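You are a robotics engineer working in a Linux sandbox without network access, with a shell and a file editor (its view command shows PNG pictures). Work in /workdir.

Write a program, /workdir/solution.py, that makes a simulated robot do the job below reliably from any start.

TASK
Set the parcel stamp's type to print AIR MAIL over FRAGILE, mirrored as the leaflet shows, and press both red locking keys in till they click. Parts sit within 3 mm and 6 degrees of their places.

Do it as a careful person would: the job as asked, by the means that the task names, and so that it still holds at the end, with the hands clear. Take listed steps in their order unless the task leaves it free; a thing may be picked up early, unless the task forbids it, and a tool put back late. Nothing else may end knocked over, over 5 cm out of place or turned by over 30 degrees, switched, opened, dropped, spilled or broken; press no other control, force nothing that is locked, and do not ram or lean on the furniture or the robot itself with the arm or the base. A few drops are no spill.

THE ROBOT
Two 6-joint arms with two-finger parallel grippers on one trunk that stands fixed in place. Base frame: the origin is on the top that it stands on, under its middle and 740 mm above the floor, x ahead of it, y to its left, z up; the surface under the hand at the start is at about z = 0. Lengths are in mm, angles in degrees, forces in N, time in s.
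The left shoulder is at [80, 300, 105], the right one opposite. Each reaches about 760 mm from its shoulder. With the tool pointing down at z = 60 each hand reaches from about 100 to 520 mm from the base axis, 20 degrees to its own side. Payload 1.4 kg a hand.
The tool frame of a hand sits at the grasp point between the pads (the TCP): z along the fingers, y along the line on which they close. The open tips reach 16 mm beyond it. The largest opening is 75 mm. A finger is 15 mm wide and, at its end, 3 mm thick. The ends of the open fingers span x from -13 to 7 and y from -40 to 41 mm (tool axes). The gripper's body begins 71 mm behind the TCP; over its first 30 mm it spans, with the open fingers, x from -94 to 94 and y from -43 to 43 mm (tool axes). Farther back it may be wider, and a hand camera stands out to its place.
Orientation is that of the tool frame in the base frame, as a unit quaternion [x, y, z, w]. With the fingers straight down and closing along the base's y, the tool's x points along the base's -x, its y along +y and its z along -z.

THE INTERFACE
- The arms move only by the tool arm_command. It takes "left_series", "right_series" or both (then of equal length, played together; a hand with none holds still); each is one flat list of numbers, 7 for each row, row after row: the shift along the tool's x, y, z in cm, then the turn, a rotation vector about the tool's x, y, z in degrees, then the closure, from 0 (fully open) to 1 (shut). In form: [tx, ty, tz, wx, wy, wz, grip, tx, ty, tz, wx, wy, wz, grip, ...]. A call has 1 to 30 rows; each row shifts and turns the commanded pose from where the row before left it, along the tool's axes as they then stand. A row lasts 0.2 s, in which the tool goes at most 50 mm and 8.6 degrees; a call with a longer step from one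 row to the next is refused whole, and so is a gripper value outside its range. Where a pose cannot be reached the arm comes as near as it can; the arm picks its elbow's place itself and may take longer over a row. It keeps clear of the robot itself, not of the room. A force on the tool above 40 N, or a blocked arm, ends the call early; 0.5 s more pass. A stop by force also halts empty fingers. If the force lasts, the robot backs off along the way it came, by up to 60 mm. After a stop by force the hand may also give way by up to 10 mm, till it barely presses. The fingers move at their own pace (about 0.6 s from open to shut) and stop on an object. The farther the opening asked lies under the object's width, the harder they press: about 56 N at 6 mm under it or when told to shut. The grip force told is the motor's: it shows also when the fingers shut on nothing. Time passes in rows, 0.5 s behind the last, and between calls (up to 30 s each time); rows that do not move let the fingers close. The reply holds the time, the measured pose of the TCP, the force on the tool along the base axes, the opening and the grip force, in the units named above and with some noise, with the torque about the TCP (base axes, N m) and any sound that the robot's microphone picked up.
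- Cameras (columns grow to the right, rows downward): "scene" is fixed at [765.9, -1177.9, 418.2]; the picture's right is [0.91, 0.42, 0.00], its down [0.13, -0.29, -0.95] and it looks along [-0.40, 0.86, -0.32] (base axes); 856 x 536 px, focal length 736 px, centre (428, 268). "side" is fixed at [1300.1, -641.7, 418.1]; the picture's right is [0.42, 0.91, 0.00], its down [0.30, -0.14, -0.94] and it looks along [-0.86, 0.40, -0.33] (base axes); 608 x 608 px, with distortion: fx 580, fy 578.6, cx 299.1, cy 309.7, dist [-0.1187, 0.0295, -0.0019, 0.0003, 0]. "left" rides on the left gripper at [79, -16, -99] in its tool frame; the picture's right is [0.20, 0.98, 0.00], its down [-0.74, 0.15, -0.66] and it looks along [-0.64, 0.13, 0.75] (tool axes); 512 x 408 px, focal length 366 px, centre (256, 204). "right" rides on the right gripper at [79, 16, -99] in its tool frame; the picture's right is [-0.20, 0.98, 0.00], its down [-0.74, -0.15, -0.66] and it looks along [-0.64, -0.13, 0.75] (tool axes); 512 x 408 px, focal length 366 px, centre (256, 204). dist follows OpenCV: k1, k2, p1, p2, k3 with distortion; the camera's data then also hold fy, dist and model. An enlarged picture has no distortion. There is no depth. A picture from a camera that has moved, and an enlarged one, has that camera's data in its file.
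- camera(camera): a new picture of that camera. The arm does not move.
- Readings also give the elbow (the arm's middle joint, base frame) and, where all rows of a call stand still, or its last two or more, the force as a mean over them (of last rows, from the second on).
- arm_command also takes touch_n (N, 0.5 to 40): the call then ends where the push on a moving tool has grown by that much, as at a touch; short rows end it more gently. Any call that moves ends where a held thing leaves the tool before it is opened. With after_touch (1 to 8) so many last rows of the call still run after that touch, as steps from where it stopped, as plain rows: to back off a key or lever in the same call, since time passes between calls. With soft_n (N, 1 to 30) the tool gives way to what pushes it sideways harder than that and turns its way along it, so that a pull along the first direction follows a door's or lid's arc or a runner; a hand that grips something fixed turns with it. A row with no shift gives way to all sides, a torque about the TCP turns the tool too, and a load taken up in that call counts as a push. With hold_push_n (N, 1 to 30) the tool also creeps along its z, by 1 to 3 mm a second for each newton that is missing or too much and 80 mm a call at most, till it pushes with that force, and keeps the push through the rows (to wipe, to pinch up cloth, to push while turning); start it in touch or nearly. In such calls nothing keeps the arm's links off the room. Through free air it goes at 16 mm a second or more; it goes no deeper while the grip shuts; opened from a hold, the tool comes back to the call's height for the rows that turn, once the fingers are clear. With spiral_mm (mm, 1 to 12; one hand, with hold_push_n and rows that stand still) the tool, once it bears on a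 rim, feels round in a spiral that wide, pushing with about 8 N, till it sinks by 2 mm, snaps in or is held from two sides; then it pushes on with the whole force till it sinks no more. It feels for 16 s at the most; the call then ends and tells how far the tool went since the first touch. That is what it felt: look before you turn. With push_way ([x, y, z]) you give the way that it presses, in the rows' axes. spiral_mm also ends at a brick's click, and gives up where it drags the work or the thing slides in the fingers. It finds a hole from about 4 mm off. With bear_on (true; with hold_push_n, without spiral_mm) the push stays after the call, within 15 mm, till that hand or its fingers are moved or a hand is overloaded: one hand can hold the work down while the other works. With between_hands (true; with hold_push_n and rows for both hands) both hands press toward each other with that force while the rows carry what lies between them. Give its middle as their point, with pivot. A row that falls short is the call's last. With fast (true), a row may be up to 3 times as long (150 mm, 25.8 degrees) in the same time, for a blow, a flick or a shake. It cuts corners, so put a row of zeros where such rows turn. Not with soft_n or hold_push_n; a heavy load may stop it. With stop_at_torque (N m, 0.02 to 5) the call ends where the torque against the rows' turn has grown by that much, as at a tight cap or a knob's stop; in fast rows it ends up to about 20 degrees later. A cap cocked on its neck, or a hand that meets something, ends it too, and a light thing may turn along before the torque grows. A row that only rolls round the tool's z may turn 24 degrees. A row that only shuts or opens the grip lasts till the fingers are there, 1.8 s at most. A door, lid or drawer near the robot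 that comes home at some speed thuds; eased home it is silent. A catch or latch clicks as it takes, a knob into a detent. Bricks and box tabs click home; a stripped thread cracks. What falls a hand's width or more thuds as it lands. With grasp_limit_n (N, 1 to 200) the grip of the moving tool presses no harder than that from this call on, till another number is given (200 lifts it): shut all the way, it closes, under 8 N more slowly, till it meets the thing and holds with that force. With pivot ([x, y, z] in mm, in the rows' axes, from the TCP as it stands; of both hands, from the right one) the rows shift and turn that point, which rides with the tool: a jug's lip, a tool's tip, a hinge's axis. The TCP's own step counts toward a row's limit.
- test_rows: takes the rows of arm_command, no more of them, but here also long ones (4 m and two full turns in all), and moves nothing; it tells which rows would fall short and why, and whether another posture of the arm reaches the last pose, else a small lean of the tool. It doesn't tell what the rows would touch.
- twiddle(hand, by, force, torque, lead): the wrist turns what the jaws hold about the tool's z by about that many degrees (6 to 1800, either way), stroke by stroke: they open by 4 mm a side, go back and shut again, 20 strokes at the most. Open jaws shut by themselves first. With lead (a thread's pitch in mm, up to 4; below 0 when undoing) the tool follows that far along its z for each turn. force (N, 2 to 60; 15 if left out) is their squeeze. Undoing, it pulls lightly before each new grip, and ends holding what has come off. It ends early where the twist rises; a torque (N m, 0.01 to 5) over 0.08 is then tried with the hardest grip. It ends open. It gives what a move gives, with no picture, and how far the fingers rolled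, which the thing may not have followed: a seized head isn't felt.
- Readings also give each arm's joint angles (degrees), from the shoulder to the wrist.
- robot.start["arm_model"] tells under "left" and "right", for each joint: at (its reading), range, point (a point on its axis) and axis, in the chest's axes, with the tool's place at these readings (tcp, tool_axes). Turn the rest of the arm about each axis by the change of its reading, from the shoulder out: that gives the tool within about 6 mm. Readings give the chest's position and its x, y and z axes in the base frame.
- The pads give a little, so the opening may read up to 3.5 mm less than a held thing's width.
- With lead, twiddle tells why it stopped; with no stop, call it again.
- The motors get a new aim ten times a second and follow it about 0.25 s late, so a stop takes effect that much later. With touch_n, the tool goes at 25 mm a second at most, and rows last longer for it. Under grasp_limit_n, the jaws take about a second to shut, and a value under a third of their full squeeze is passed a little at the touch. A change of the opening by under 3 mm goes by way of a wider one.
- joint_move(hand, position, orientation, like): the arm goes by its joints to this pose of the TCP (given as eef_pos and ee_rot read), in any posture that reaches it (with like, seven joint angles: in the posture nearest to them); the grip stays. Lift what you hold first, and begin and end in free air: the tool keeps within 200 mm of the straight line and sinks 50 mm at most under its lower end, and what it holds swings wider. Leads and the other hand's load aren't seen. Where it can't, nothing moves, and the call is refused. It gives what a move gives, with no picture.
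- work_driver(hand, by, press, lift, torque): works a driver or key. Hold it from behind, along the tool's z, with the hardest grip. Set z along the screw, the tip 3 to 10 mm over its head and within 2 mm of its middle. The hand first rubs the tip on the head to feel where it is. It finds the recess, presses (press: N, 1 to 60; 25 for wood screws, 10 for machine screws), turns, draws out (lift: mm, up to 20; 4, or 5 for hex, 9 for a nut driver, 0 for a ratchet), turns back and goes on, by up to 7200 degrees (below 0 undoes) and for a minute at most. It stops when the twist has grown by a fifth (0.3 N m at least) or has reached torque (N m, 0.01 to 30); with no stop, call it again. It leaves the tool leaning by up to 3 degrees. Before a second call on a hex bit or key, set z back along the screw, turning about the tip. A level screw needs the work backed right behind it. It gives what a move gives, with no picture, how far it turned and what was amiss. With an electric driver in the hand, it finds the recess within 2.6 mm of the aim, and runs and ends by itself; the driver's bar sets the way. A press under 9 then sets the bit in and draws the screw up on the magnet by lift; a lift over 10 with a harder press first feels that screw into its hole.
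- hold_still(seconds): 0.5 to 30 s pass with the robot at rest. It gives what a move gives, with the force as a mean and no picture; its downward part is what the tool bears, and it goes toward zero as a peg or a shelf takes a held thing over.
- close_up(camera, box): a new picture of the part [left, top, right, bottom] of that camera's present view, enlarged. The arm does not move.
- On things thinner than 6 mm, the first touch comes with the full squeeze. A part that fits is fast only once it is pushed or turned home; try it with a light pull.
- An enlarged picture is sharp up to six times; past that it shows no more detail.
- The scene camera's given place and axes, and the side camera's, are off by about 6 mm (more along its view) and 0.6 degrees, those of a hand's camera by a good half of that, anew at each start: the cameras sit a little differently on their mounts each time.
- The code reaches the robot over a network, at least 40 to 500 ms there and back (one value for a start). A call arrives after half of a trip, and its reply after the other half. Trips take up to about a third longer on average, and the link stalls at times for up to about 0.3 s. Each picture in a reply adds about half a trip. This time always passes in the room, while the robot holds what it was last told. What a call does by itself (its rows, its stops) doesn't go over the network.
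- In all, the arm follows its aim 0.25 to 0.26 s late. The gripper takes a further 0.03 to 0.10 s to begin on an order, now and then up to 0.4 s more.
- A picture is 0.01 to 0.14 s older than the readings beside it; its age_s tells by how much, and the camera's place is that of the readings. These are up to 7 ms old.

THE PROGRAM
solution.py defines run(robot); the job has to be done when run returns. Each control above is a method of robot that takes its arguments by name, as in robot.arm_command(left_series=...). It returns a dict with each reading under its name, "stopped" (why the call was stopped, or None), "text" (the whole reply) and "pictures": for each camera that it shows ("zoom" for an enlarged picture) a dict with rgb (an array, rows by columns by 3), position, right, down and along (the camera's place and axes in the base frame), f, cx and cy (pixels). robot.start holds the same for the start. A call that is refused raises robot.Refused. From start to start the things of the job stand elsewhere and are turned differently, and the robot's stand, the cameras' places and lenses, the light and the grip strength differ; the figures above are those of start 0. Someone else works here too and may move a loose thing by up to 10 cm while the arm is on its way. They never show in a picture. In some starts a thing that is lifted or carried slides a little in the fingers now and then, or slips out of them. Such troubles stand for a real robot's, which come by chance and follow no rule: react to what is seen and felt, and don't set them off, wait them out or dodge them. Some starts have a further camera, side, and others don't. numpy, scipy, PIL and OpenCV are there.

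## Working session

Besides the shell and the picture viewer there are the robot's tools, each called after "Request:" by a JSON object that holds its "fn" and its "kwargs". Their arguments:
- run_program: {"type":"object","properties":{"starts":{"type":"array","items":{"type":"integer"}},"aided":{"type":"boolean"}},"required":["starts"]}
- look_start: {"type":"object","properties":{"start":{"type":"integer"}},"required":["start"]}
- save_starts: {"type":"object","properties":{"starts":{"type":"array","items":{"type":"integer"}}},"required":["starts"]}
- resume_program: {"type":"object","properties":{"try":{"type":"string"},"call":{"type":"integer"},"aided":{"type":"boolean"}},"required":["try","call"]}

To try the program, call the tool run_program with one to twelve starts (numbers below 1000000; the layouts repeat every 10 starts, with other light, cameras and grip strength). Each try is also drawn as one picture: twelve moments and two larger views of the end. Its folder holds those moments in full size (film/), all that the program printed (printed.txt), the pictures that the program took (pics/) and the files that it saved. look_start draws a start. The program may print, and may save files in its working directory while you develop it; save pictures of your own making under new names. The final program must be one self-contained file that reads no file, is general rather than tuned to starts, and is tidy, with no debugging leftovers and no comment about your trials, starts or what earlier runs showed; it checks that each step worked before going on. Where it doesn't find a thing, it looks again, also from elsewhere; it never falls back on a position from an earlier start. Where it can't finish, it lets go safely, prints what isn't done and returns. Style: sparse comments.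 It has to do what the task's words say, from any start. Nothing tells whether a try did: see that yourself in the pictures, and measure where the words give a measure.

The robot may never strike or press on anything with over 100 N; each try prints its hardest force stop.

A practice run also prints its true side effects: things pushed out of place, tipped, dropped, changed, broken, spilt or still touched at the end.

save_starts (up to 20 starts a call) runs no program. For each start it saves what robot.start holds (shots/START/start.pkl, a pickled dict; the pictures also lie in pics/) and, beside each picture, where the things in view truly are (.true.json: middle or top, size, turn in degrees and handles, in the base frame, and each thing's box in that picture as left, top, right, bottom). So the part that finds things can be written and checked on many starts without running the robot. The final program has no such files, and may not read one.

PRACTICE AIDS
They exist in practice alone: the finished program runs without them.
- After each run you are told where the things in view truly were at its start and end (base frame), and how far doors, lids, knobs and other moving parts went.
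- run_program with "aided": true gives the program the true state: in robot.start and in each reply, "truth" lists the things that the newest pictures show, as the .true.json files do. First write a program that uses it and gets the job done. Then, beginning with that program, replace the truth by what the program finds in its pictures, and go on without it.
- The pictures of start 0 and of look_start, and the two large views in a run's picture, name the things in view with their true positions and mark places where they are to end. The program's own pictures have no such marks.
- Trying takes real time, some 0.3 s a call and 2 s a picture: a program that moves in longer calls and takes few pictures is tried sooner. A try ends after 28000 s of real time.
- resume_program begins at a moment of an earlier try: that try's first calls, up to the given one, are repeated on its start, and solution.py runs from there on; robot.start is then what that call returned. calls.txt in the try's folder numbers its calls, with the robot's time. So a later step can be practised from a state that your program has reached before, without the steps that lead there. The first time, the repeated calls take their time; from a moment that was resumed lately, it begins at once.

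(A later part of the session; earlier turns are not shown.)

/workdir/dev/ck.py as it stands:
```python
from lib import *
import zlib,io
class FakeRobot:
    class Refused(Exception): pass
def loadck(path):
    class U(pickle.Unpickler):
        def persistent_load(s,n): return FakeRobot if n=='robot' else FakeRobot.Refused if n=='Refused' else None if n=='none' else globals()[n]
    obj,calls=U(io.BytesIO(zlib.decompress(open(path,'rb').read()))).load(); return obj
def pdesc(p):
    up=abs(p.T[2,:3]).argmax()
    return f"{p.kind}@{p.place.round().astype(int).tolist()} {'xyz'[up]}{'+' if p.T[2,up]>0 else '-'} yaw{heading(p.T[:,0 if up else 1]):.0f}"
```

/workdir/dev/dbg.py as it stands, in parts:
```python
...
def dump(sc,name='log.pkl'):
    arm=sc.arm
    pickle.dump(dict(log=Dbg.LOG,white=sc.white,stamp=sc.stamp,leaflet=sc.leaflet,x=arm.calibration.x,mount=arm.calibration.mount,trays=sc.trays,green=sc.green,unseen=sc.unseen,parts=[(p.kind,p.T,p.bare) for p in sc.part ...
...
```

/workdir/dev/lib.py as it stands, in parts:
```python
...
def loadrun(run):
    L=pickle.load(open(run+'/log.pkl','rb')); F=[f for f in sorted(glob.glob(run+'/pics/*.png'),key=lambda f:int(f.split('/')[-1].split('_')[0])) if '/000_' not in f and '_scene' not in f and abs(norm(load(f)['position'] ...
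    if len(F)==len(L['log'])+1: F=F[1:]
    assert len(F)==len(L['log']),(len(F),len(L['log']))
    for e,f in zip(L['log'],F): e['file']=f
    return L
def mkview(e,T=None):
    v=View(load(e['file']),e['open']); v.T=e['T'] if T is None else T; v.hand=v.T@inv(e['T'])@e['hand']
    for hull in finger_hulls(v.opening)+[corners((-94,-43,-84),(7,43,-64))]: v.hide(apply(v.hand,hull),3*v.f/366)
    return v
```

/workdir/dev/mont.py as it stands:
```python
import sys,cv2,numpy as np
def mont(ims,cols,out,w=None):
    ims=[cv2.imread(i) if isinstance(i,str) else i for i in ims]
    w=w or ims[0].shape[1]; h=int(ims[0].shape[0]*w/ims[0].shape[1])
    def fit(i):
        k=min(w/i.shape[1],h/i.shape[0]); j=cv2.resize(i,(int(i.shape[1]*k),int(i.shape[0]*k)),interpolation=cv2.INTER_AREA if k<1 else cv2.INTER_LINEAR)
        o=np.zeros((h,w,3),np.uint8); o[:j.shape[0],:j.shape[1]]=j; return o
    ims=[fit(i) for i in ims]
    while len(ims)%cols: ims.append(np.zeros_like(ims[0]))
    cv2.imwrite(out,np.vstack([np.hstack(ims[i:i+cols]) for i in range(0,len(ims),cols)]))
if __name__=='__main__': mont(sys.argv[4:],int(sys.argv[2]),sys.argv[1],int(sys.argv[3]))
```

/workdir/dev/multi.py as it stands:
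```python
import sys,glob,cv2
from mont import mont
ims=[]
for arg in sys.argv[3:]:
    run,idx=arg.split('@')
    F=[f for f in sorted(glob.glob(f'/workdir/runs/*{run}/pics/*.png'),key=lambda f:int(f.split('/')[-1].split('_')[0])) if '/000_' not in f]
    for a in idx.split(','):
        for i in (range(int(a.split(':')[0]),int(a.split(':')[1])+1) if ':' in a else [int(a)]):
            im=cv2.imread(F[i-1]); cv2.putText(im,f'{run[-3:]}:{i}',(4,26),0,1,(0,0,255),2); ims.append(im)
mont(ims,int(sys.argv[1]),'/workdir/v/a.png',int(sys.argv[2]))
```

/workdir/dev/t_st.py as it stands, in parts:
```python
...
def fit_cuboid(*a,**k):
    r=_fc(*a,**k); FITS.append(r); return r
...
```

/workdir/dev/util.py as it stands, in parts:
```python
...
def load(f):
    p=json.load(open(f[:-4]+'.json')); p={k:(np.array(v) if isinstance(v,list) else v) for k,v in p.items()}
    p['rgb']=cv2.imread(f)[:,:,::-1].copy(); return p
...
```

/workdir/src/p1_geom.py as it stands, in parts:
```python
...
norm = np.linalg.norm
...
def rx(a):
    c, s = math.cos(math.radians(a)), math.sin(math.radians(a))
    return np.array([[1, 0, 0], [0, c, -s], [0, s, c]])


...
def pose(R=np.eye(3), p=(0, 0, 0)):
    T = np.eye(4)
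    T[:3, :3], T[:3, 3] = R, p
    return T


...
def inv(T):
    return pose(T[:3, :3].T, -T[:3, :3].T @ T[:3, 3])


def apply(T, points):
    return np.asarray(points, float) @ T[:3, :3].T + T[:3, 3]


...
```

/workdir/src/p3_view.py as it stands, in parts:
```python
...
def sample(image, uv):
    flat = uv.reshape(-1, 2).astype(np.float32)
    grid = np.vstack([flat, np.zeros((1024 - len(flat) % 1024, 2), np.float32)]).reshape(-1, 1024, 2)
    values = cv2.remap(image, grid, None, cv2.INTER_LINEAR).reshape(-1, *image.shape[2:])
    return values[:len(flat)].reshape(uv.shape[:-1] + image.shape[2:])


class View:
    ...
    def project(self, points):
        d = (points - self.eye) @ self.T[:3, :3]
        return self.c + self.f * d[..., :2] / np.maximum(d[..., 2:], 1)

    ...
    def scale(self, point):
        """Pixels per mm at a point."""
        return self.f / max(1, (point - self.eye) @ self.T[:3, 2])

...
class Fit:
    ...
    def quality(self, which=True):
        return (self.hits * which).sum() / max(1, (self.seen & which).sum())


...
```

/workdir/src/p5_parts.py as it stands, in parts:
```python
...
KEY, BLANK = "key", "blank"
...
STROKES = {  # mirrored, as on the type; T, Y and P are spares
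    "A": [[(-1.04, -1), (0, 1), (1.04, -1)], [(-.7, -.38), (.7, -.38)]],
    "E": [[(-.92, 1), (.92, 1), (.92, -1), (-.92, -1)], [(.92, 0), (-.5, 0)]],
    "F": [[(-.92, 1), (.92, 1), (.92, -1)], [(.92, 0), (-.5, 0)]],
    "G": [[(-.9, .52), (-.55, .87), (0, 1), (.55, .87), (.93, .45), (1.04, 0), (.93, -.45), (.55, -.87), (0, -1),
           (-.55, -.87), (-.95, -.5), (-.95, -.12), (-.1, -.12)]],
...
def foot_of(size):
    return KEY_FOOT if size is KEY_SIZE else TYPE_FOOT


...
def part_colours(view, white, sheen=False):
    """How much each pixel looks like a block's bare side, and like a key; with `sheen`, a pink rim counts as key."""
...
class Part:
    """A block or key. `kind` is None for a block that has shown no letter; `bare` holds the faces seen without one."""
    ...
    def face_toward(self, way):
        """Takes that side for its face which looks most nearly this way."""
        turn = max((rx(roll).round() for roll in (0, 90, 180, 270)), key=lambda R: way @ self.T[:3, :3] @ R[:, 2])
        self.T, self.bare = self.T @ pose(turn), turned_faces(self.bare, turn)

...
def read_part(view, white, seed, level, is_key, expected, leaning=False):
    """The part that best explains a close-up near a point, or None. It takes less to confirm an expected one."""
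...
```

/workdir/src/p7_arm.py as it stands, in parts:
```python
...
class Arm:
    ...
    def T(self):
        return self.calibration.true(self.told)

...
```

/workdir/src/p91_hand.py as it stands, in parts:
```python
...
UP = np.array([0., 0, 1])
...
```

View /workdir/v/a.png

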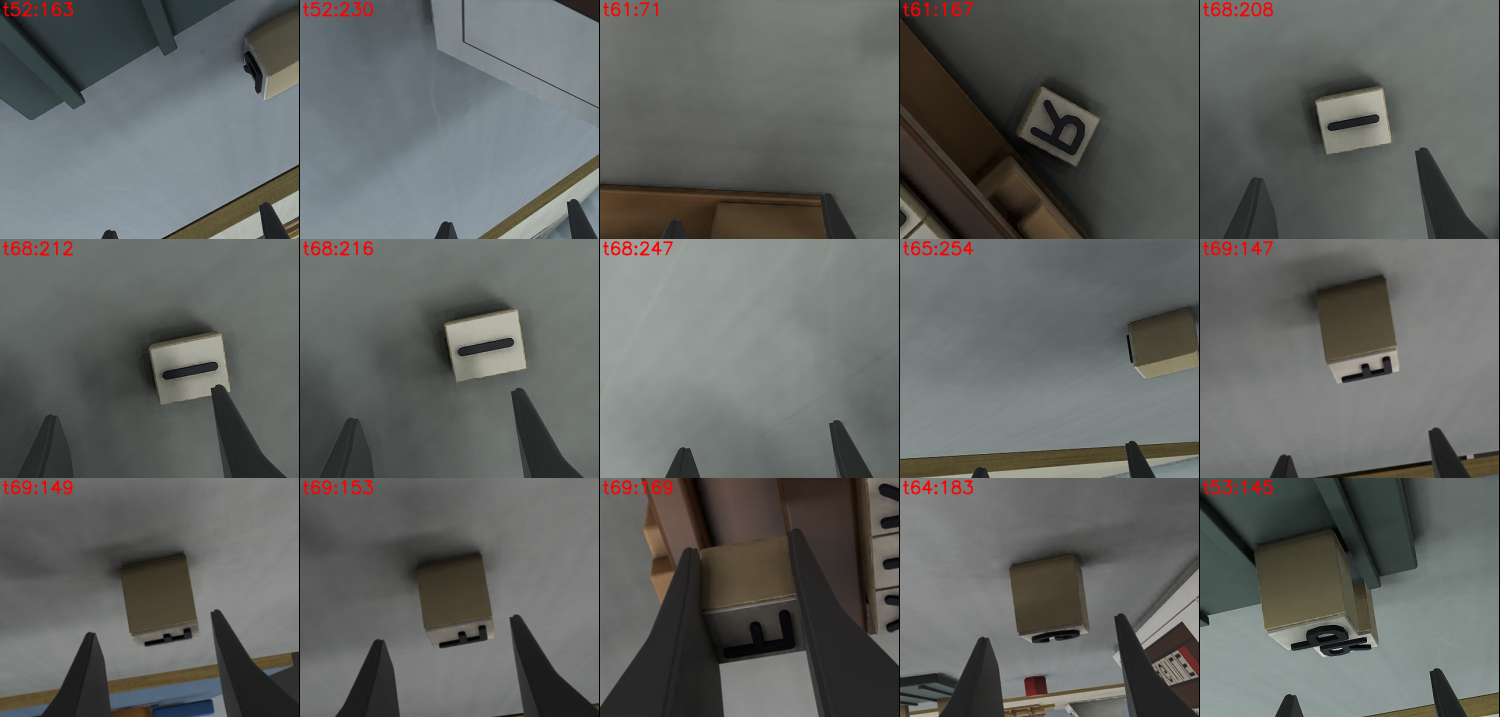

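```bash
cd /workdir/dev; sed -n '/^\[11[0-9] /,/^\[14[3-9] /p' ../runs/049_start65/notes.txt | grep -vE "slide|press|push|measure" | cut -c1-150 | head -60; python3 multi.py 4 380 049_start65@116,120,124,127,130,134,137,140; sed -n '/^class Fit/,$p' ../src/p3_view.py
```

```text
[115 c334 58s] find blank None@[753, -293, 11] y+ yaw133
[115 c335 63s] plan None rank2 final=False b-1.38 p55>55 o39 e1.5 look9 LOOSE skew23 [  3.  66.  40.  21. 108.  37.] [-106.   28.]
[116 c339 64s] reread True None@[745, -300, 18] y+ yaw134 7.6
[118 c342 69s] plan None rank2 final=False b-1.25 p55>55 o44 e2.0 look9 LOOSE skew19 [  3.  65.  41.  22. 113.  41.] [-106.   28.]
[119 c346 69s] reread True None@[745, -304, 17] y+ yaw132 7.2
[119 c350 69s] check_hold 0.73 18.8 [10.8 -0.  15.9] [ 0. 90.  0.]
[119 c352 70s] check_hold 0.73 18.8 [10.8 -0.  15.9] [ 0. 90.  0.]
[119 c355 70s] put_down None@[646, -267, 10] y+ yaw133
[119 c355 71s] find blank None@[646, -267, 10] y+ yaw133
[119 c356 71s] plan None rank1 final=False b0.00 p46>31 o32 e2.0 look9
[120 c360 72s] reread True None@[646, -264, 17] y+ yaw138 6.5
[121 c368 90s] plan None rank2 final=False b-0.41 p47>47 o37 e2.0 look9 LOOSE skew11 [ -2.  45.  73.  21.  65. -34.] [-121.  -70.]
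[122 c371 91s] reread True None@[646, -261, 16] y+ yaw139 5.5
[122 c376 91s] check_hold 0.73 15.1 [ 6.8  0.  13.4] [ 1. 89. -0.]
[122 c378 91s] check_hold 0.73 15.1 [ 6.8  0.  13.4] [ 1. 89. -0.]
[122 c381 91s] put_down None@[524, -335, 10] y+ yaw138
[123 c384 92s] reread True None@[524, -340, 11] y+ yaw128 0.5
[123 c384 92s] inspect None@[524, -340, 11] y+ yaw128 [(0, 1), (1, 1), (2, -1), (2, 1)]
[123 c384 93s] find blank None@[524, -340, 11] z- yaw128
[123 c385 93s] plan None rank0 final=False b0.94 p42>-33 o32 e2.0 look9
[124 c388 94s] reread True None@[525, -337, 12] z- yaw129 1.7
[125 c390 94s] plan None rank0 final=False b0.94 p42>-33 o32 e2.0 look9
[126 c393 95s] reread True None@[524, -336, 13] z- yaw129 2.4
[127 c397 95s] check_hold 1.84 14.9 [ 1.9 -0.1 16.1] [  0.   0. -90.]
[128 c400 95s] check_hold 1.88 14.9 [ 1.9 -0.2 16.2] [ -0. -74. -16.]
[128 c403 95s] put_down None@[310, -322, 10] y- yaw40
[129 c406 96s] reread True None@[314, -323, 10] y- yaw40 0.0
[129 c406 96s] inspect None@[314, -323, 10] y- yaw40 [(0, 1), (1, -1), (1, 1), (2, -1), (2, 1)]
[129 c406 96s] find blank blank@[314, -323, 10] z+ yaw40
[129 c407 96s] plan blank rank0 final=True b0.15 p24>24 o36 e2.0 look9
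[130 c410 97s] reread True blank@[314, -324, 10] y- yaw40 -0.5
[131 c412 97s] plan blank rank0 final=False b0.86 p36>-33 o21 e1.5 look9
[132 c415 97s] reread True blank@[314, -324, 9] y- yaw39 -1.1
[133 c417 98s] plan blank rank0 final=False b0.86 p36>-33 o21 e1.3 look9
[134 c420 98s] reread True blank@[314, -326, 9] y- yaw39 -0.9
[135 c425 98s] check_hold 1.59 15.3 [ 0.4  0.3 15.7] [  0. -89.   2.]
[136 c428 98s] check_hold 1.8 15.2 [-0.5  0.2 17.1] [  0. -21.  69.]
[136 c431 98s] put_down blank@[334, -395, 11] z+ yaw-20
[136 c431 98s] find blank blank@[334, -395, 11] z+ yaw-20
[136 c432 98s] plan blank rank0 final=True b0.15 p24>24 o36 e2.0 look9
[137 c435 99s] reread True blank@[338, -394, 9] z+ yaw-19 -1.1
[139 c438 99s] plan blank rank0 final=True b0.15 p24>24 o36 e2.0 look9
[140 c441 100s] reread True blank@[337, -394, 9] z+ yaw-19 -1.4
[141 c447 100s] check_hold 1.86 18.9 [-0.2  0.3 17.3] [ 3.  0. 87.]
[142 c451 100s] check_hold 1.71 18.9 [ 0.2  0.5 16.8] [-0. -0. 90.]
class Fit:
    """Moves a model's pose T until its edges lie on a picture's. `doubt` is how far T may be off (mm, degrees)."""

    def __init__(self, view, T, model, reaches, step, doubt, axes=np.eye(3), near=1., colour=None):
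        self.view, prior = view, T
        frame = np.kron(np.eye(2), axes)
        stiffness = frame @ np.diag(1 / np.square(doubt)) @ frame.T
        for reach in reaches:
            local, along, dark = dots(model(apply(inv(T), view.eye)), step)
            found, normal, weight, seen = find_edges(
                view, apply(T, local), along @ T[:3, :3].T, dark @ T[:3, :3].T, reach, colour)
            for _ in range(3):
                points = apply(T, local)
                uv = view.project(points)
                miss = ((found - uv) * normal).sum(1)
                slope = np.stack([((view.project(points + e) - uv) * normal).sum(1) for e in np.eye(3) / 100], 1) * 100
                J = np.hstack([slope, np.radians(np.cross(points - T[:3, 3], slope))])
                trust = weight / (near ** 2 * (1 + (miss / (.3 * reach + .2)) ** 2) ** 2)
                self.information = J.T @ (J * trust[:, None])
                move = np.linalg.solve(self.information + stiffness, J.T @ (trust * miss) + stiffness @ twist(T, prior))
                T = pose(rot(move[3:]) @ T[:3, :3], T[:3, 3] + move[:3])
        self.T, self.along, self.seen, self.local = T, along, seen, local
        self.hits = weight * (abs(miss) < near)

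    def quality(self, which=True):
        return (self.hits * which).sum() / max(1, (self.seen & which).sum())


def twist(A, B):
    return np.r_[B[:3, 3] - A[:3, 3], rotvec(B[:3, :3] @ A[:3, :3].T)]


def table_colour(views):
    """The commonest colour that is not wood."""
    pixels = np.vstack([view.log[view.free > 0][::23] for view in views])
    redness = pixels[:, 0] - pixels[:, 2]
    return np.median(pixels[redness < np.percentile(redness, 20) + .25], 0)
```

View /workdir/v/a.png

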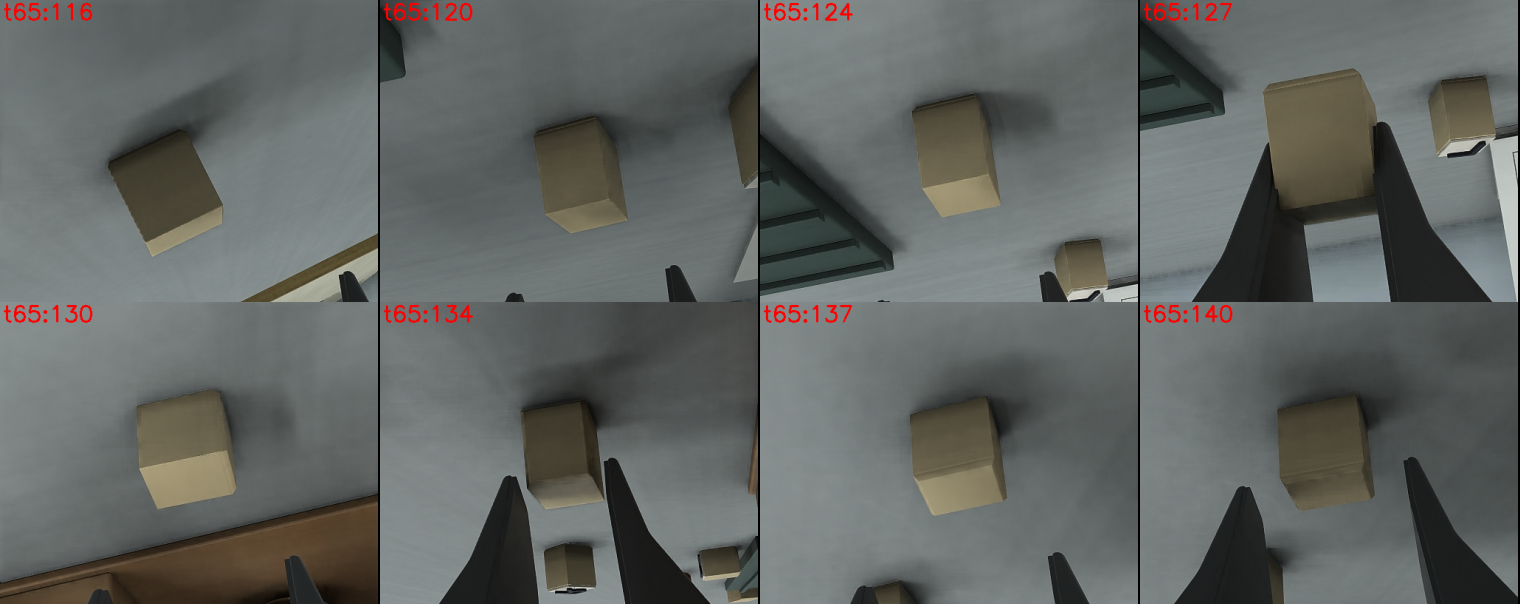

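```bash
cd /workdir/dev; cat t_foot4.py | head -40; sed -n 1,95p ../src/p3_view.py; ls ../runs | wc -l; ls ../runs/*/log.pkl | wc -l; nproc
```

```text
from ck import *
import re
def merits(view,white,part):
    colour, px = cv2.GaussianBlur(part_colours(view, white)[part.kind == KEY], (0, 0), 1.5), view.scale(part.place)
    r={}
    for roll in (0,90,180,270):
        T=part.T@pose(rx(roll))
        fit = Fit(view, T, cuboid_edges(part.size, False), [max(2.5, px * mm) for mm in (2, 1.4, 1, .7, .5)], 1.2,(4, 4, 4, 1, 1, 3), near=max(.7, .15 * px), colour=colour)
        r[roll]=fit.quality()
    return r
for run in sys.argv[1:]:
    L=loadrun('../runs/'+run)
    for l in open(f'../runs/{run}/printed.txt'):
        m=re.match(r'\[(\d+) c\d+ \d+s\] reread True (key|blank)@(\[.*?\]) (..)',l)
        if not m: continue
        v=mkview(L['log'][int(m[1])-1]); seed=np.array(eval(m[3]),float)
        p=read_part(v,L['white'],seed,0,m[2]=='key',True)
        if p is None or norm(p.place-v.eye)>230: continue
        p.kind=m[2]; p.face_toward(UP)
        way=(v.eye-p.place)/norm(v.eye-p.place); r=merits(v,L['white'],p)
        print(run,m[1],m[2],m[3],m[4],'cosx %.2f up %.2f'%(abs(way@p.T[:3,0]),way[2]),' '.join('%.2f'%x for x in r.values()),' lead %+.2f'%(r[0]-max(r[90],r[270])))


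# ---------------------------------------------------------------- pictures and edge fitting

def camera_pose(picture):
    return pose(np.column_stack([picture[k] for k in ("right", "down", "along")]), picture["position"])


def sample(image, uv):
    flat = uv.reshape(-1, 2).astype(np.float32)
    grid = np.vstack([flat, np.zeros((1024 - len(flat) % 1024, 2), np.float32)]).reshape(-1, 1024, 2)
    values = cv2.remap(image, grid, None, cv2.INTER_LINEAR).reshape(-1, *image.shape[2:])
    return values[:len(flat)].reshape(uv.shape[:-1] + image.shape[2:])


class View:
    """A picture of the hand's camera; T is the camera's pose and `free` marks what nothing known hides."""

    def __init__(self, picture, opening):
        self.f, self.c = picture["f"], np.array([picture["cx"], picture["cy"]]) - .5
        self.told = self.T = camera_pose(picture)
        self.opening = opening
        self.log = np.log(cv2.GaussianBlur(picture["rgb"].astype(np.float32), (0, 0), .8) + 10)
        self.free = np.ones(self.log.shape[:2], np.uint8)
        self.screen = None  # boxes that may stand before what is fitted

    @property
    def eye(self):
        return self.T[:3, 3]

    def project(self, points):
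        d = (points - self.eye) @ self.T[:3, :3]
        return self.c + self.f * d[..., :2] / np.maximum(d[..., 2:], 1)

    def on_level(self, uv, z):
        uv = (np.asarray(uv, float) - self.c) / self.f
        ray = np.concatenate([uv, np.ones_like(uv[..., :1])], -1) @ self.T[:3, :3].T
        return self.eye + ray * (z - self.eye[2]) / np.minimum(ray[..., 2:], -1e-3)

    def scale(self, point):
        """Pixels per mm at a point."""
        return self.f / max(1, (point - self.eye) @ self.T[:3, 2])

    def outline(self, points, grow=0):
        """The mask of the convex hull of some points, grown by so many pixels."""
        mask = np.zeros_like(self.free)
        depth = (points - self.eye) @ self.T[:3, 2] - 10
        ahead, behind = points[depth > 0], points[depth <= 0]
        if len(ahead):
            share = (depth[depth > 0, None] / (depth[depth > 0, None] - depth[depth <= 0]))[..., None]
            cut = (ahead[:, None] + share * (behind - ahead[:, None])).reshape(-1, 3)
            hull = cv2.convexHull(self.project(np.vstack([ahead, cut])).round().astype(np.int32))
            cv2.fillPoly(mask, [hull], 1)
            if grow >= 1:
                cv2.polylines(mask, [hull], True, 1, int(2 * grow))
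        return mask

    def hide(self, points, grow=0):
        self.free = self.free & (1 - self.outline(points, grow))

    def sees(self, points):
        return sample(self.free.astype(np.float32), self.project(points)) > .99

    def tint(self, white):
        """Redness, yellowness and brightness of each pixel, against the table's."""
        r, g, b = np.moveaxis(self.log - white, -1, 0)
        return r - g, g - b, g


def dots(edges, step):
    """Points along edges (start, end, way to the darker side if known), with their directions and dark sides."""
    span = edges[:, 1] - edges[:, 0]
    counts = np.maximum(1, np.round(norm(span, axis=1) / step)).astype(int)
    index = np.repeat(np.arange(len(edges)), counts)
    share = np.concatenate([(np.arange(n) + .5) / n for n in counts])
    along = span / norm(span, axis=1, keepdims=True)
    return edges[index, 0] + share[:, None] * span[index], along[index], edges[index, 2]


def edge_normals(view, points, along, dark):
    uv = view.project(points)
    tangent = view.project(points + along) - uv
    normal = tangent[..., ::-1] * (1, -1) / (norm(tangent, axis=-1, keepdims=True) + 1e-9)
    return uv, normal, np.sign(((view.project(points + dark) - uv) * normal).sum(-1))


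class EdgeMap:
    """How well a picture supports edges of given directions, within `slack` pixels."""

    def __init__(self, view, channel, slack, faint=.025):
        self.view = view
        gx, gy = (cv2.GaussianBlur(cv2.Sobel(channel, cv2.CV_32F, i, 1 - i) / 8, (0, 0), .7) for i in (1, 0))
        size = np.sqrt(gx ** 2 + gy ** 2 + faint ** 2)
        gx, gy = gx / size * view.free, gy / size * view.free
        kernel = np.ones((int(slack) | 1,) * 2, np.uint8)
81
62
2
```

```bash
cd /workdir/dev; cat > mk_foot.py <<'E'
from ck import *
import re
D=[]
for run in sorted(glob.glob('../runs/0*/log.pkl')):
    run=os.path.dirname(run)
    txt=run+'/notes.txt' if os.path.exists(run+'/notes.txt') else run+'/printed.txt'
    lines=[m for l in open(txt) if (m:=re.match(r'\[(\d+) c\d+ \d+s\] reread True (key|blank|None)@(\[.*?\]) (..)',l))]
    if not lines: continue
    try: L=loadrun(run)
    except Exception as e: continue
    for m in lines:
        try: e=L['log'][int(m[1])-1]; v=mkview(e)
        except Exception: continue
        seed=np.array(eval(m[3]),float)
        if norm(seed-v.eye)>260 or v.f<400: continue
        p=read_part(v,L['white'],seed,max(0,seed[2]-10.5),m[2]=='key',True)
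        if p is None or p.kind in STROKES or abs(p.T[2,0])>.5 and m[2]=='None': continue
        D.append(dict(run=run[8:],n=int(m[1]),kind=m[2],said=m[4],e=e,white=L['white'],T=p.T,bare=p.bare))
    print(run,len(D),flush=True)
pickle.dump(D,open('foot2.pkl','wb'))
E
time OMP_NUM_THREADS=1 python3 mk_foot.py | tail -3
```

```text
../runs/049_start66 273
../runs/049_start68 288
../runs/049_start69 298
real	2m4.148s
user	2m1.316s
sys	0m1.673s
```

```bash
cd /workdir/dev; cat > t_foot5.py <<'E'
from ck import *
from scipy.ndimage import maximum_filter1d
def chamfer_signs(view, T, size, dbg=None):
    (inset, _), (_, rise) = np.abs(foot_of(size))
    eye, signs = apply(inv(T), view.eye), []
    for axis, side in itertools.product((0, 1), (-1, 1)):
        out, along = side * np.eye(3)[axis], np.eye(3)[1 - axis]
        start, across = out * size / 2 + UP * (rise - size / 2), -inset * out - rise * UP
        facing = (rise * out - inset * UP) @ (eye - start) / norm(across) / norm(eye - start)
        t, s = np.mgrid[-.9:1.91:.1, -5.5:5.6:.25]
        uv = view.project(apply(T, start + t[..., None] * across + s[..., None] * along))
        free = sample(view.free.astype(np.float32), uv).min(0) > .99
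        width = facing * norm(across) * view.scale(T[:3, 3])
        if width < 3.5 or free.mean() < .3: continue
        profile = sample(view.log, uv)[:, free].mean(1)
        slope = norm(profile[2:] - profile[:-2], axis=1) / (.2 * width)
        peaks = slope * (slope == maximum_filter1d(slope, 7))
        near = maximum_filter1d(peaks, 5)
        ev = np.minimum(near[4:13], near[14:23]).max()
        signs.append((ev, width, free.mean()))
        if dbg is not None: dbg.append(slope)
    return signs
if __name__=='__main__':
  D=pickle.load(open('foot2.pkl','rb')); R=[]
  for d in D:
    v=mkview(d['e']); p=Part(KEY if d['kind']=='key' else BLANK,d['T']); lying=abs(p.T[2,0])>.5
    if not lying: p.face_toward(UP)
    colour=part_colours(v,d['white'],p.bottom<30)[p.kind==KEY]
    row=[]
    for roll in (0,90,180,270):
        fit=fit_cuboid(v,colour,p.T@pose(rx(roll)),p.size,False)
        row.append((fit.T,fit.quality(),chamfer_signs(v,fit.T,p.size)))
    R.append(row)
  pickle.dump(R,open('foot2r.pkl','wb'))
  for k in ('key','blank'):
    a=[];b=[]
    for d,row in zip(D,R):
        if (d['kind']=='key')!=(k=='key') or d['said']!='z+' or d['run']=='049_start65': continue
        a+=[s[0] for s in row[0][2]]; b+=[s[0] for r in row[1:] for s in r[2]]
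    print(k,len(a),len(b)); 
    for x in (a,b): print(np.percentile(x,[5,10,25,50,75,90,95,99])*1000)
E
time OMP_NUM_THREADS=1 python3 t_foot5.py
```

```text
key 42 571
[  2.68  60.54  92.72 141.18 168.39 180.99 187.27 189.71]
[  0.     0.     0.     4.22   8.22  15.8   27.48 122.41]
blank 18 354
[110.99 118.39 123.82 141.58 153.92 200.68 235.   296.21]
[  0.     0.     0.     2.83  10.01  26.42  69.28 234.46]
real	0m18.764s
user	0m18.465s
sys	0m0.240s
```

```bash
cd /workdir/dev; cat > t_foot6.py <<'E'
from ck import *
D=pickle.load(open('foot2.pkl','rb')); R=pickle.load(open('foot2r.pkl','rb'))
for d,row in zip(D,R):
    if d['run']=='049_start65' and d['kind']!='key' or d['said']!='z+' and d['kind']!='None' or any(s[0]>.03 for r in row[1:] for s in r[2]):
        print(d['run'][:3],d['run'][9:],d['n'],d['kind'],d['said'],' | '.join('%.2f '%r[1]+','.join('%.0f'%(s[0]*1000) for s in r[2]) for r in row))
E
python3 t_foot6.py; cat e23.py
```

```text
027 9 136 key z+ 0.95  | 0.79 9,6 | 0.86 5,0,74 | 0.79 13,9
028 15 169 None y+ 0.78  | 0.94 10,26 | 0.76 1,50 | 0.94 7,3
028 15 180 blank x- 0.95 35,0 | 0.62 8,26 | 0.95 3,6 | 0.77 
028 15 182 blank x- 0.95 39,31 | 0.68 7,12 | 0.95 0,4 | 0.80 
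028 15 186 blank x- 0.95 26 | 0.81 8,0 | 0.95 0,0 | 0.83 
028 15 187 blank x- 0.95 29,0 | 0.74 8,13 | 0.95 3,0 | 0.89 
028 15 189 blank x- 0.90 24 | 0.71 7,0 | 0.94 0,0 | 0.72 
028 15 193 blank x- 0.95 20 | 0.90 0,8 | 0.94 0,0 | 0.91 
028 15 194 blank x- 0.95 29,0 | 0.78 8,0 | 0.95 0,8 | 0.88 
028 15 196 blank x- 0.95 23 | 0.83 8,0 | 0.95 6,0 | 0.76 
028 15 200 blank x- 0.96 23 | 0.94 0,9 | 0.95 0,23 | 0.94 
028 15 201 blank x- 0.95 28,28 | 0.72 8,11 | 0.95 1,10 | 0.86 
028 15 203 blank x- 0.95 50,0 | 0.76 4,28,0 | 0.95 6,0 | 0.79 
028 15 207 blank x- 0.96  | 0.91 8,0 | 0.94 3,0 | 0.93 
028 15 208 blank x- 0.95 27,27 | 0.74 8,0 | 0.95 3,6 | 0.88 
028 15 210 blank x- 0.95 55,0 | 0.76 6,30,18 | 0.95 0,0 | 0.79 
028 15 214 blank x- 0.94 20 | 0.91 7,8 | 0.95 0,5 | 0.92 
028 15 215 blank x- 0.95 27,31 | 0.79 9,10 | 0.94 4,7 | 0.92 
028 15 217 blank x- 0.94 0 | 0.82 9,0 | 0.94 8,4 | 0.93 
028 15 221 blank x- 0.95 26 | 0.91 0,7 | 0.94 2,4 | 0.94 
028 15 222 blank x- 0.95 29,27 | 0.74 8,12 | 0.95 2,9 | 0.89 
028 15 224 blank x- 0.89 24 | 0.74 5,0 | 0.94 5,3 | 0.73 
028 15 228 blank x- 0.95 24 | 0.89 8,0 | 0.94 2,0 | 0.91 
028 15 229 blank x- 0.95 27,25 | 0.73 8,0 | 0.95 2,9 | 0.89 
028 15 231 blank x- 0.95 50,27 | 0.76 0,26,0 | 0.95 0,0 | 0.79 
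028 15 235 blank x- 0.95 23 | 0.92 0,6 | 0.95 2,20 | 0.96 
031 39 98 blank z+ 0.95  | 0.70 77,32 | 0.95 0,39 | 0.70 10,18
031 39 211 key z+ 0.95  | 0.79 19,6 | 0.81 9,65 | 0.78 8,8
032 34 111 blank z+ 0.92 155 | 0.79 1,56 | 0.91 0,0 | 0.79 
033 34 7 key z+ 0.97 179 | 0.82 5,0 | 0.67 120,3 | 0.77 
033 34 10 key z+ 0.97 181 | 0.82 4,5 | 0.73 134,16 | 0.76 
033 34 15 key z+ 0.97 144 | 0.83 4,39 | 0.85 0,8 | 0.74 
034 34 4 key z+ 0.96 188 | 0.82 4,2 | 0.77 128,0 | 0.78 
035 34 7 blank z+ 0.64 121 | 0.56 0 | 0.50 5,0 | 0.66 0,471
035 34 9 blank z+ 0.95  | 0.70 57,0 | 0.79 7,0 | 0.81 0
035 34 11 blank z+ 0.96 125 | 0.71 58 | 0.83 6 | 0.71 5
035 34 13 blank z+ 0.95 101 | 0.71 53 | 0.82 4 | 0.66 0
035 34 17 key z+ 0.94 176 | 0.83 4,5 | 0.73 142,19 | 0.78 
036 44 102 blank z+ 0.95  | 0.71 6,3 | 0.95 1,7 | 0.71 103,0
036 44 104 blank z+ 0.95 152 | 0.71 5 | 0.88 10 | 0.71 116,22
037 44 17 key z+ 0.96 173 | 0.82 7,4 | 0.63 151,4 | 0.77 
038 41 102 blank z+ 0.92  | 0.73 27,0 | 0.93 0,0 | 0.68 110,245
038 41 146 key y+ 0.94  | 0.74 0,2 | 0.92 0,8,2 | 0.85 0
038 41 148 key y+ 0.90  | 0.75 16,0 | 0.91 11,10 | 0.80 
038 41 151 key y+ 0.69  | 0.69 3 | 0.69 2,6,0,0 | 0.69 0
038 41 153 key y+ 0.82  | 0.82 0 | 0.82 0,0,0,0 | 0.82 3
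038 41 156 key y- 0.80  | 0.83 8,7 | 0.80 4,0 | 0.87 0,22
038 41 158 key y- 0.87 56 | 0.95 12,4,7 | 0.79 7 | 0.95 
038 41 172 key y- 0.79  | 0.60 0 | 0.67 2,0,52 | 0.79 0
038 41 174 key y- 0.75 59 | 0.79 0,3,0 | 0.71 5 | 0.93 
038 41 180 key y- 0.77 56 | 0.91 6,3,4 | 0.68 5 | 0.88 
038 41 183 key y- 0.50 57 | 0.62 0,3,0,7 | 0.83 6 | 0.73 
038 41 186 key y+ 0.93  | 0.75 5 | 0.91 2,0,0 | 0.78 0,0
038 41 189 key y+ 0.69  | 0.69 2 | 0.69 5,9,0,0 | 0.69 3
038 41 192 key y+ 0.68  | 0.72 4 | 0.68 0,2,0,162 | 0.68 0
038 41 195 key y+ 0.90  | 0.73 0,7 | 0.89 4,0 | 0.72 10,5
038 41 199 key y+ 0.87  | 0.68 12,4 | 0.81 2,16,0 | 0.71 16,0
038 41 202 key x- 0.86  | 0.66 11,9 | 0.80 0,20 | 0.70 0,0
038 41 203 key y- 0.78  | 0.76 0,9 | 0.76 2,58 | 0.90 22,16
038 41 207 key z+ 0.91  | 0.91 4 | 0.91 4,170,0,52 | 0.91 44
038 41 219 key x- 0.83 144 | 0.79 4,0 | 0.62 6 | 0.72 3
038 41 220 key z+ 0.95 161 | 0.86 2,26 | 0.81 3,120 | 0.59 0
038 41 226 key z+ 0.84  | 0.66 14,6 | 0.81 7,14,35 | 0.70 0,0
038 41 235 key y- 0.82  | 0.75 5,0 | 0.79 4,59 | 0.81 28,0
038 41 238 key y- 0.82 55 | 0.99 8,6,3 | 0.83 2 | 0.99 
038 41 241 key y+ 0.84  | 0.51 0,5 | 0.79 7,21,0 | 0.69 0,5
038 43 98 blank z+ 0.95  | 0.70 4 | 0.90 3 | 0.70 86,13
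038 43 142 key z+ 0.93 86 | 0.80 3,5 | 0.82 7,71 | 0.79 8,7
039 41 15 key y- 0.82  | 0.93 6,4 | 0.62 4,0 | 0.99 0,25
039 41 17 key y- 0.87 57 | 0.87 0,5,5 | 0.68 6 | 0.85 
039 41 19 key x- 0.70 51 | 0.70 0,0,0 | 0.55 8 | 0.75 
039 41 53 key z+ 0.75  | 0.59 77,3 | 0.74 0,7,3 | 0.94 117
039 41 55 key y- 0.78  | 0.93 5,9 | 0.70 3,57 | 0.96 0,0
039 41 58 key y- 0.80 54 | 0.98 0,0,4 | 0.80 3 | 0.98 
039 41 61 key x- 0.69 57 | 0.77 8,8,5 | 0.56 5 | 0.80 
039 41 65 key x- 0.84 102 | 0.73 3,0 | 0.67 0,68 | 0.69 5,0
039 41 68 key x- 0.75 5,7,0,496 | 0.67 399 | 0.76  | 0.62 4
039 41 69 key y- 0.77  | 0.97 4,4 | 0.72 4,0 | 0.98 0,0
039 41 71 key y- 0.80 55 | 0.95 10,0,3 | 0.75 4 | 0.96 
039 41 73 key y- 0.69 60 | 0.71 0,0,0,4 | 0.51 3 | 0.75 
039 41 78 key z+ 0.89  | 0.63 0,20 | 0.82 11,62 | 0.75 0,0
041 52 91 blank z+ 0.95  | 0.70 12,0 | 0.94 0,6 | 0.66 75,317
041 52 93 blank z+ 0.92  | 0.72 9 | 0.94 7,0 | 0.69 88,222
041 53 94 None z+ 0.94  | 0.94  | 0.94 7,3 | 0.94 33,10
041 53 97 blank z+ 0.96  | 0.67 13 | 0.93 0 | 0.67 101,19
041 57 95 blank z+ 0.93 122 | 0.86 13,53,0 | 0.78 0 | 0.88 
041 57 97 blank z+ 0.90 113 | 0.85 2,47,0 | 0.77 0 | 0.85 
041 57 206 key y+ 0.96 56 | 0.99 17,28 | 0.87 3,0 | 0.85 5
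041 57 208 key y+ 0.81 58 | 0.99 27 | 0.86 9 | 0.97 0
041 57 211 key y+ 0.79  | 0.80 5 | 0.79 0,6,4,36 | 0.89 55
041 57 213 key y+ 0.75  | 0.75 8 | 0.78 0,0,9,49 | 0.78 51
048 52 9 key x- 0.63 100,0 | 0.61 19,3 | 0.84 6 | 0.61 
048 52 11 key x- 0.81 4,27 | 0.75 2,18 | 0.94 0,58 | 0.63 
048 52 13 key x- 0.88 11,18 | 0.75 2,36 | 0.90 37,78 | 0.71 
048 52 15 key x- 0.82 9,16 | 0.73 3,0 | 0.88 34,60 | 0.75 
048 52 16 key x- 0.83 7,8 | 0.77 5,17 | 0.95 30 | 0.67 
048 52 18 key x- 0.66 10 | 0.77 3,0,13,0 | 0.94 29 | 0.79 
048 52 21 key x- 0.83 9,13 | 0.80 0,16,18 | 0.95 36 | 0.70 
048 52 23 key x- 0.77 7 | 0.77 0,0,193,0 | 0.84 30 | 0.77 
048 52 24 key x- 0.68 8 | 0.69 6,35 | 0.98 124,30 | 0.61 
048 52 27 key x- 0.68 9,11 | 0.77 0,0,0 | 0.79 97,39 | 0.72 
048 52 30 key x- 0.71 11 | 0.71 5,0,0 | 0.96 107,38 | 0.69 
048 52 33 key x- 0.76 11,17 | 0.91 75,295,90 | 0.75 7,14 | 0.90 
048 52 36 key x- 0.70 0,19 | 0.90 118,264,93 | 0.76 0,0 | 0.83 
049 52 98 blank z+ 0.95  | 0.71 11,4 | 0.94 0,7 | 0.71 65,0
049 52 100 blank z+ 0.95  | 0.76 10,0 | 0.93 0,0 | 0.71 0,225
049 52 143 key z+ 0.89 107 | 0.78 5,7 | 0.80 5,50 | 0.81 7,11
049 52 239 key x- 0.93 7,23 | 0.69 11,30 | 0.98 27,47 | 0.72 
049 52 241 key x- 0.95 0,16 | 0.67 0,22 | 0.98 23,0 | 0.78 
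049 52 242 key x- 0.83 192,6 | 0.75 9,13 | 0.96 23 | 0.72 
049 52 244 key x- 0.75 8 | 0.83 8,0,9 | 0.97 26 | 0.84 
049 52 245 key x- 0.97 11,5 | 0.81 5,19,0 | 0.99 86,34 | 0.83 
049 52 247 key x- 0.87 13,17 | 0.80 8,28 | 0.96 32,26 | 0.84 
049 52 249 key x- 0.82 25,11 | 0.80 6,20 | 0.97 36 | 0.69 
049 52 250 key x- 0.76 3,79 | 0.66 3,17 | 0.97 31 | 0.65 2,0
049 52 252 key x- 0.76 9,8 | 0.70 5,25,14 | 0.85 135,32 | 0.74 
049 52 254 key x- 0.75 0 | 0.71 7,18,0 | 0.95 132,28 | 0.78 
049 52 257 key x- 0.78 4,0,0 | 0.73 13,0 | 0.83  | 0.73 0,5
049 52 259 key x- 0.88 7,19,8 | 0.88 36,5 | 0.88  | 0.70 3
049 52 264 key z+ 0.94 91 | 0.78 0,13 | 0.79 6,88 | 0.64 5,8
049 53 91 blank z+ 0.95  | 0.71 13,3 | 0.96 0,5 | 0.71 129,0
049 53 93 blank z+ 0.96  | 0.71 0 | 0.95 18 | 0.71 105,15
049 53 129 key z+ 0.94  | 0.76 6,0 | 0.85 0,56 | 0.77 0,9
049 53 219 key z+ 0.94  | 0.80 13,3 | 0.82 2,33 | 0.83 8,4
049 61 98 blank z+ 0.92  | 0.75 9,0 | 0.93 7,10 | 0.68 120,297
049 61 259 key z+ 0.89  | 0.75 39,6 | 0.84 1,0,0 | 0.83 23,0
049 64 98 blank z+ 0.93 141 | 0.81 5,20 | 0.93 12,34 | 0.81 
049 64 99 blank z+ 0.91 312 | 0.81 0,62 | 0.91 0,12 | 0.79 0
049 64 101 blank z+ 0.90 187 | 0.84 5 | 0.89 2,46 | 0.77 0
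049 64 102 blank z+ 0.95 147 | 0.71 0 | 0.82 9 | 0.71 52,13
049 64 104 blank z+ 0.96 137 | 0.71 66,0 | 0.82 3 | 0.71 3
049 64 232 key z+ 0.97 167 | 0.82 4,7 | 0.73 137,18 | 0.77 
049 65 116 None y+ 0.97 206 | 0.71 0 | 0.83 0 | 0.71 7
049 65 119 None y+ 0.96 77 | 0.55 4 | 0.87 0 | 0.54 2
049 65 120 None y+ 0.96 177 | 0.88 4,5 | 0.80 4 | 0.90 
049 65 122 None y+ 0.95 282 | 0.84 0,8 | 0.95 8 | 0.85 
049 65 124 None z- 0.96 207 | 0.91 0,6 | 0.79 5 | 0.93 
049 65 126 None z- 0.86 182 | 0.79 14,0,0 | 0.78 0 | 0.81 
049 65 130 blank y- 0.77  | 0.96 18,52 | 0.68 0,17 | 0.96 15,0
049 65 132 blank y- 0.87 69 | 0.95 0,27 | 0.95 27 | 0.87 
049 65 134 blank y- 0.74 69 | 0.94 33,62 | 0.79 0 | 0.91 
049 65 137 blank z+ 0.92  | 0.79 14,0 | 0.96 83,0 | 0.78 5,0
049 65 140 blank z+ 0.84  | 0.80 0 | 0.96 51 | 0.80 179,254
049 66 94 blank z+ 0.94  | 0.70 8,3 | 0.92 3,7 | 0.70 131,6
049 68 96 None y+ 0.91  | 0.91  | 0.85 0,0 | 0.96 85,0
049 68 105 blank z+ 0.96  | 0.71 0,0 | 0.96 0,8 | 0.71 30,5
049 68 145 key z+ 0.96  | 0.67 2 | 0.96 2,0,6 | 0.97 43,6
049 68 152 key z+ 0.91  | 0.76 11,12 | 0.83 17,38 | 0.73 0,9
049 68 253 key z+ 0.99  | 0.84 0,5 | 0.97 9,48 | 0.84 7,0
049 69 153 None x- 0.70 97 | 0.42 12 | 0.68 76 | 0.49 4
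049 69 229 key z+ 0.86  | 0.70 18,0 | 0.73 16,55 | 0.71 9,6


def tru(p):
    t=[x for x in Dbg.truth if 'block' in x['name'] or 'key' in x['name']]
    x=min(t,key=lambda x:norm(np.array(x['centre'])-p.place)) if t else None
    return x and (x['name'][:9],x['centre'],x['yaw'],x['tilt'])
WANT=[(809,-281)]
def run(robot):
    if STATE: job=restore(Spy(robot))
    else:
        job=Job(Spy(robot)); job.arm.park_left(); job.arm.line(polar(0,300,170,5)); job.persist(job.survey,3)
    sc,arm,hand=job.scene,job.arm,job.hand; Dbg.S0=sc.stamp; slot=sc.stamp@slot_of(0,4)
    try:
      todo=[min(sc.parts,key=lambda p:norm(p.place[:2]-xy)) for xy in WANT]
      note('TODO',[pdesc(p) for p in todo])
      for part in todo:
        note('=====',pdesc(part))
        for k in range(8):
            try:
                while not any(p.kind==part.kind and norm(p.place-part.place)<150 for p in sc.parts) and sc.search(.3): pass
                if part not in sc.parts: part=min(sc.parts,key=lambda p:norm(p.place-part.place)); note('now',pdesc(part))
                if part.kind is None:
                    part.looks=0
                    if sc.inspect(part): continue
                    if job.name_blank(): continue
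                    if len(part.unseen_faces()): part.face_toward(part.unseen_faces()[0])
                if hand.fetch(part,slot): note('FINAL'); hand.lay_aside(slot); break
                Dbg.truth=robot.camera(camera='scene').get('truth') or []; Dbg.calls+=1; note('truth',tru(part))
            except job.troubles as e:
                note('!! SETBACK',e); job.recover()
                if 'reach' in str(e): break
    finally: dump(sc)
```

```bash
cd /workdir/runs; grep -n -A26 -m1 "SETBACK" 049_start50/notes.txt | cut -c1-170; grep -E "TEXT|lock " 049_start68/notes.txt | cut -c1-170
```

```text
82:[114 c353 50s] !! SETBACK the part does not stand in the channel
83-[116 c357 50s] stands A True [0.1 0.1 0. ] q 0.92
84-[117 c358 51s] stands I True [1.4 0.1 0.1] q 0.6
85-[118 c359 51s] stands R True [ 0.6 -0.1  0.1] q 0.53
86-[118 c359 51s] review [ 382.9 -254.5   76. ] [3, 0] []
87-[118 c359 51s] recover None
88-[126 c386 57s] find blank None@[631, -466, 20] z+ yaw134
89-[126 c387 57s] plan None rank1 final=False b0.00 p38>25 o36 e2.0 look9
90-[127 c391 58s] reread True None@[637, -469, 31] y+ yaw42 16.0
91-[128 c392 58s] reread True T@[631, -470, 17] z+ yaw-45 6.9
92-[129 c393 59s] reread False Y@[664, -500, 20] z+ yaw-46 9.0
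93-[130 c399 79s] plan None rank2 final=False b-0.57 p47>47 o35 e2.0 look9 LOOSE skew9 [-10.  50.  59.  30. 115.  18.] [-135.  -36.]
94-[131 c402 80s] reread False None@[637, -469, 31] y+ yaw42 16.0
95-[131 c403 80s] !! SETBACK the part is not between the fingers
96-[131 c404 80s] recover None
97-[131 c404 81s] find blank None@[637, -469, 31] z+ yaw42
98-[131 c404 82s] examine False None@[637, -469, 31] z+ yaw42
99-[131 c405 83s] plan None rank1 final=False b0.00 p46>31 o32 e1.5 look9
100-[132 c408 83s] reread False None@[637, -469, 31] z+ yaw42 16.0
101-[132 c408 83s] lose None@[637, -469, 31] z+ yaw42
102-[133 c409 83s] !! SETBACK the part is not where it was
103-[133 c410 83s] recover None
104-[139 c426 86s] stands A True [0.3 0.2 0. ] q 0.89
105-[140 c427 86s] stands I True [0.6 0.1 0.1] q 0.65
106-[141 c428 86s] stands R True [ 0.5 -0.  -0.1] q 0.47
107-[142 c429 88s] review [ 382.9 -254.5   76. ] [3, 0] []
108-[171 c518 105s] stands A True [0.2 0.2 0.1] q 0.89
[0 c0 0s] TEXT head pan, tilt: [-29.1, 63.8]
[158 c580 71s] TEXT heard: snap
[158 c581 71s] TEXT head pan, tilt: [-29.1, 63.8]
[158 c581 71s] lock True (0, -0.5)
[256 c999 105s] TEXT heard: snap
[256 c1000 105s] TEXT head pan, tilt: [-29.1, 63.8]
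[256 c1000 105s] TEXT heard: pop
[256 c1001 105s] TEXT head pan, tilt: [-29.1, 63.8]
[256 c1002 105s] TEXT heard: snap
[256 c1003 105s] TEXT head pan, tilt: [-29.1, 63.8]
[256 c1003 105s] TEXT heard: pop
[256 c1004 105s] TEXT head pan, tilt: [-29.1, 63.8]
```

```bash
cd /workdir/runs; tail -22 049_start68/notes.txt | cut -c1-170; sed -n '992,1012p' 049_start68/calls.txt | cut -c1-200; grep -c "heard: pop" */notes.txt */printed.txt | grep -v ":0"; cd ../dev; python3 multi.py 4 380 049_start50@125,127,131,132
```

```text
[252 c977 104s] plan key rank0 final=True b-0.15 p12>12 o36 e1.8 look9
[253 c980 104s] reread True key@[90, -567, 13] z+ yaw147 2.8
[254 c986 105s] check_hold 1.82 18.7 [ 4.5  0.5 16.9] [-1. -0. 88.]
[255 c990 105s] check_hold 1.83 18.7 [ 4.4  0.5 17. ] [ 0.  0. 88.]
[256 c991 105s] measure True 0.47 [-1.1 -0.1 -0.5] -88.97 side-1
[256 c995 105s] slide -54.6 [-54.9 -19.1  14.3] F [-2.  0.  2.]
[256 c999 105s] TEXT heard: snap
[256 c999 105s] press [-54.6 -20. ] h 4.49 [-56.  -19.5] F 14.5
[256 c1000 105s] TEXT head pan, tilt: [-29.1, 63.8]
[256 c1000 105s] TEXT heard: pop
[256 c1001 105s] TEXT head pan, tilt: [-29.1, 63.8]
[256 c1002 105s] TEXT heard: snap
[256 c1003 105s] TEXT head pan, tilt: [-29.1, 63.8]
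[256 c1003 105s] TEXT heard: pop
[256 c1003 105s] push -3.46 went [-2.92 -0.56 -0.5 ] calls 3 F [ 3. -1.  8.]
[256 c1004 105s] TEXT head pan, tilt: [-29.1, 63.8]
[257 c1006 106s] measure True 0.57 [ 1.  -0.   3.4] -89.18 side-1
[257 c1006 106s] stands key True [-0.9 -0.3  0.1] q 0.79
[258 c1010 106s] measure True 0.56 [-1.7  0.3 -2.4] -89.61 side-1
[258 c1018 106s] push -3.8 went [-3.4   0.05  0.39] calls 2 F [3. 2. 4.]
[258 c1020 106s] justify True
[258 c1022 106s] END
992 1207.8 s arm_command
993 1209.1 s arm_command
994 1210.2 s arm_command
995 1211.9 s arm_command
996 1212.9 s arm_command
997 1214.0 s arm_command
998 1215.0 s arm_command
999 1216.9 s arm_command
1000 1217.9 s arm_command
1001 1219.2 s arm_command
1002 1220.3 s arm_command
1003 1221.3 s arm_command
1004 1222.6 s arm_command
1005 1224.1 s arm_command
1006 1224.2 s close_up
1007 1224.9 s test_rows
1008 1226.6 s arm_command
1009 1227.8 s arm_command
1010 1228.0 s close_up
1011 1229.4 s arm_command
1012 1230.5 s arm_command
049_start66/notes.txt:1
049_start68/notes.txt:2
```

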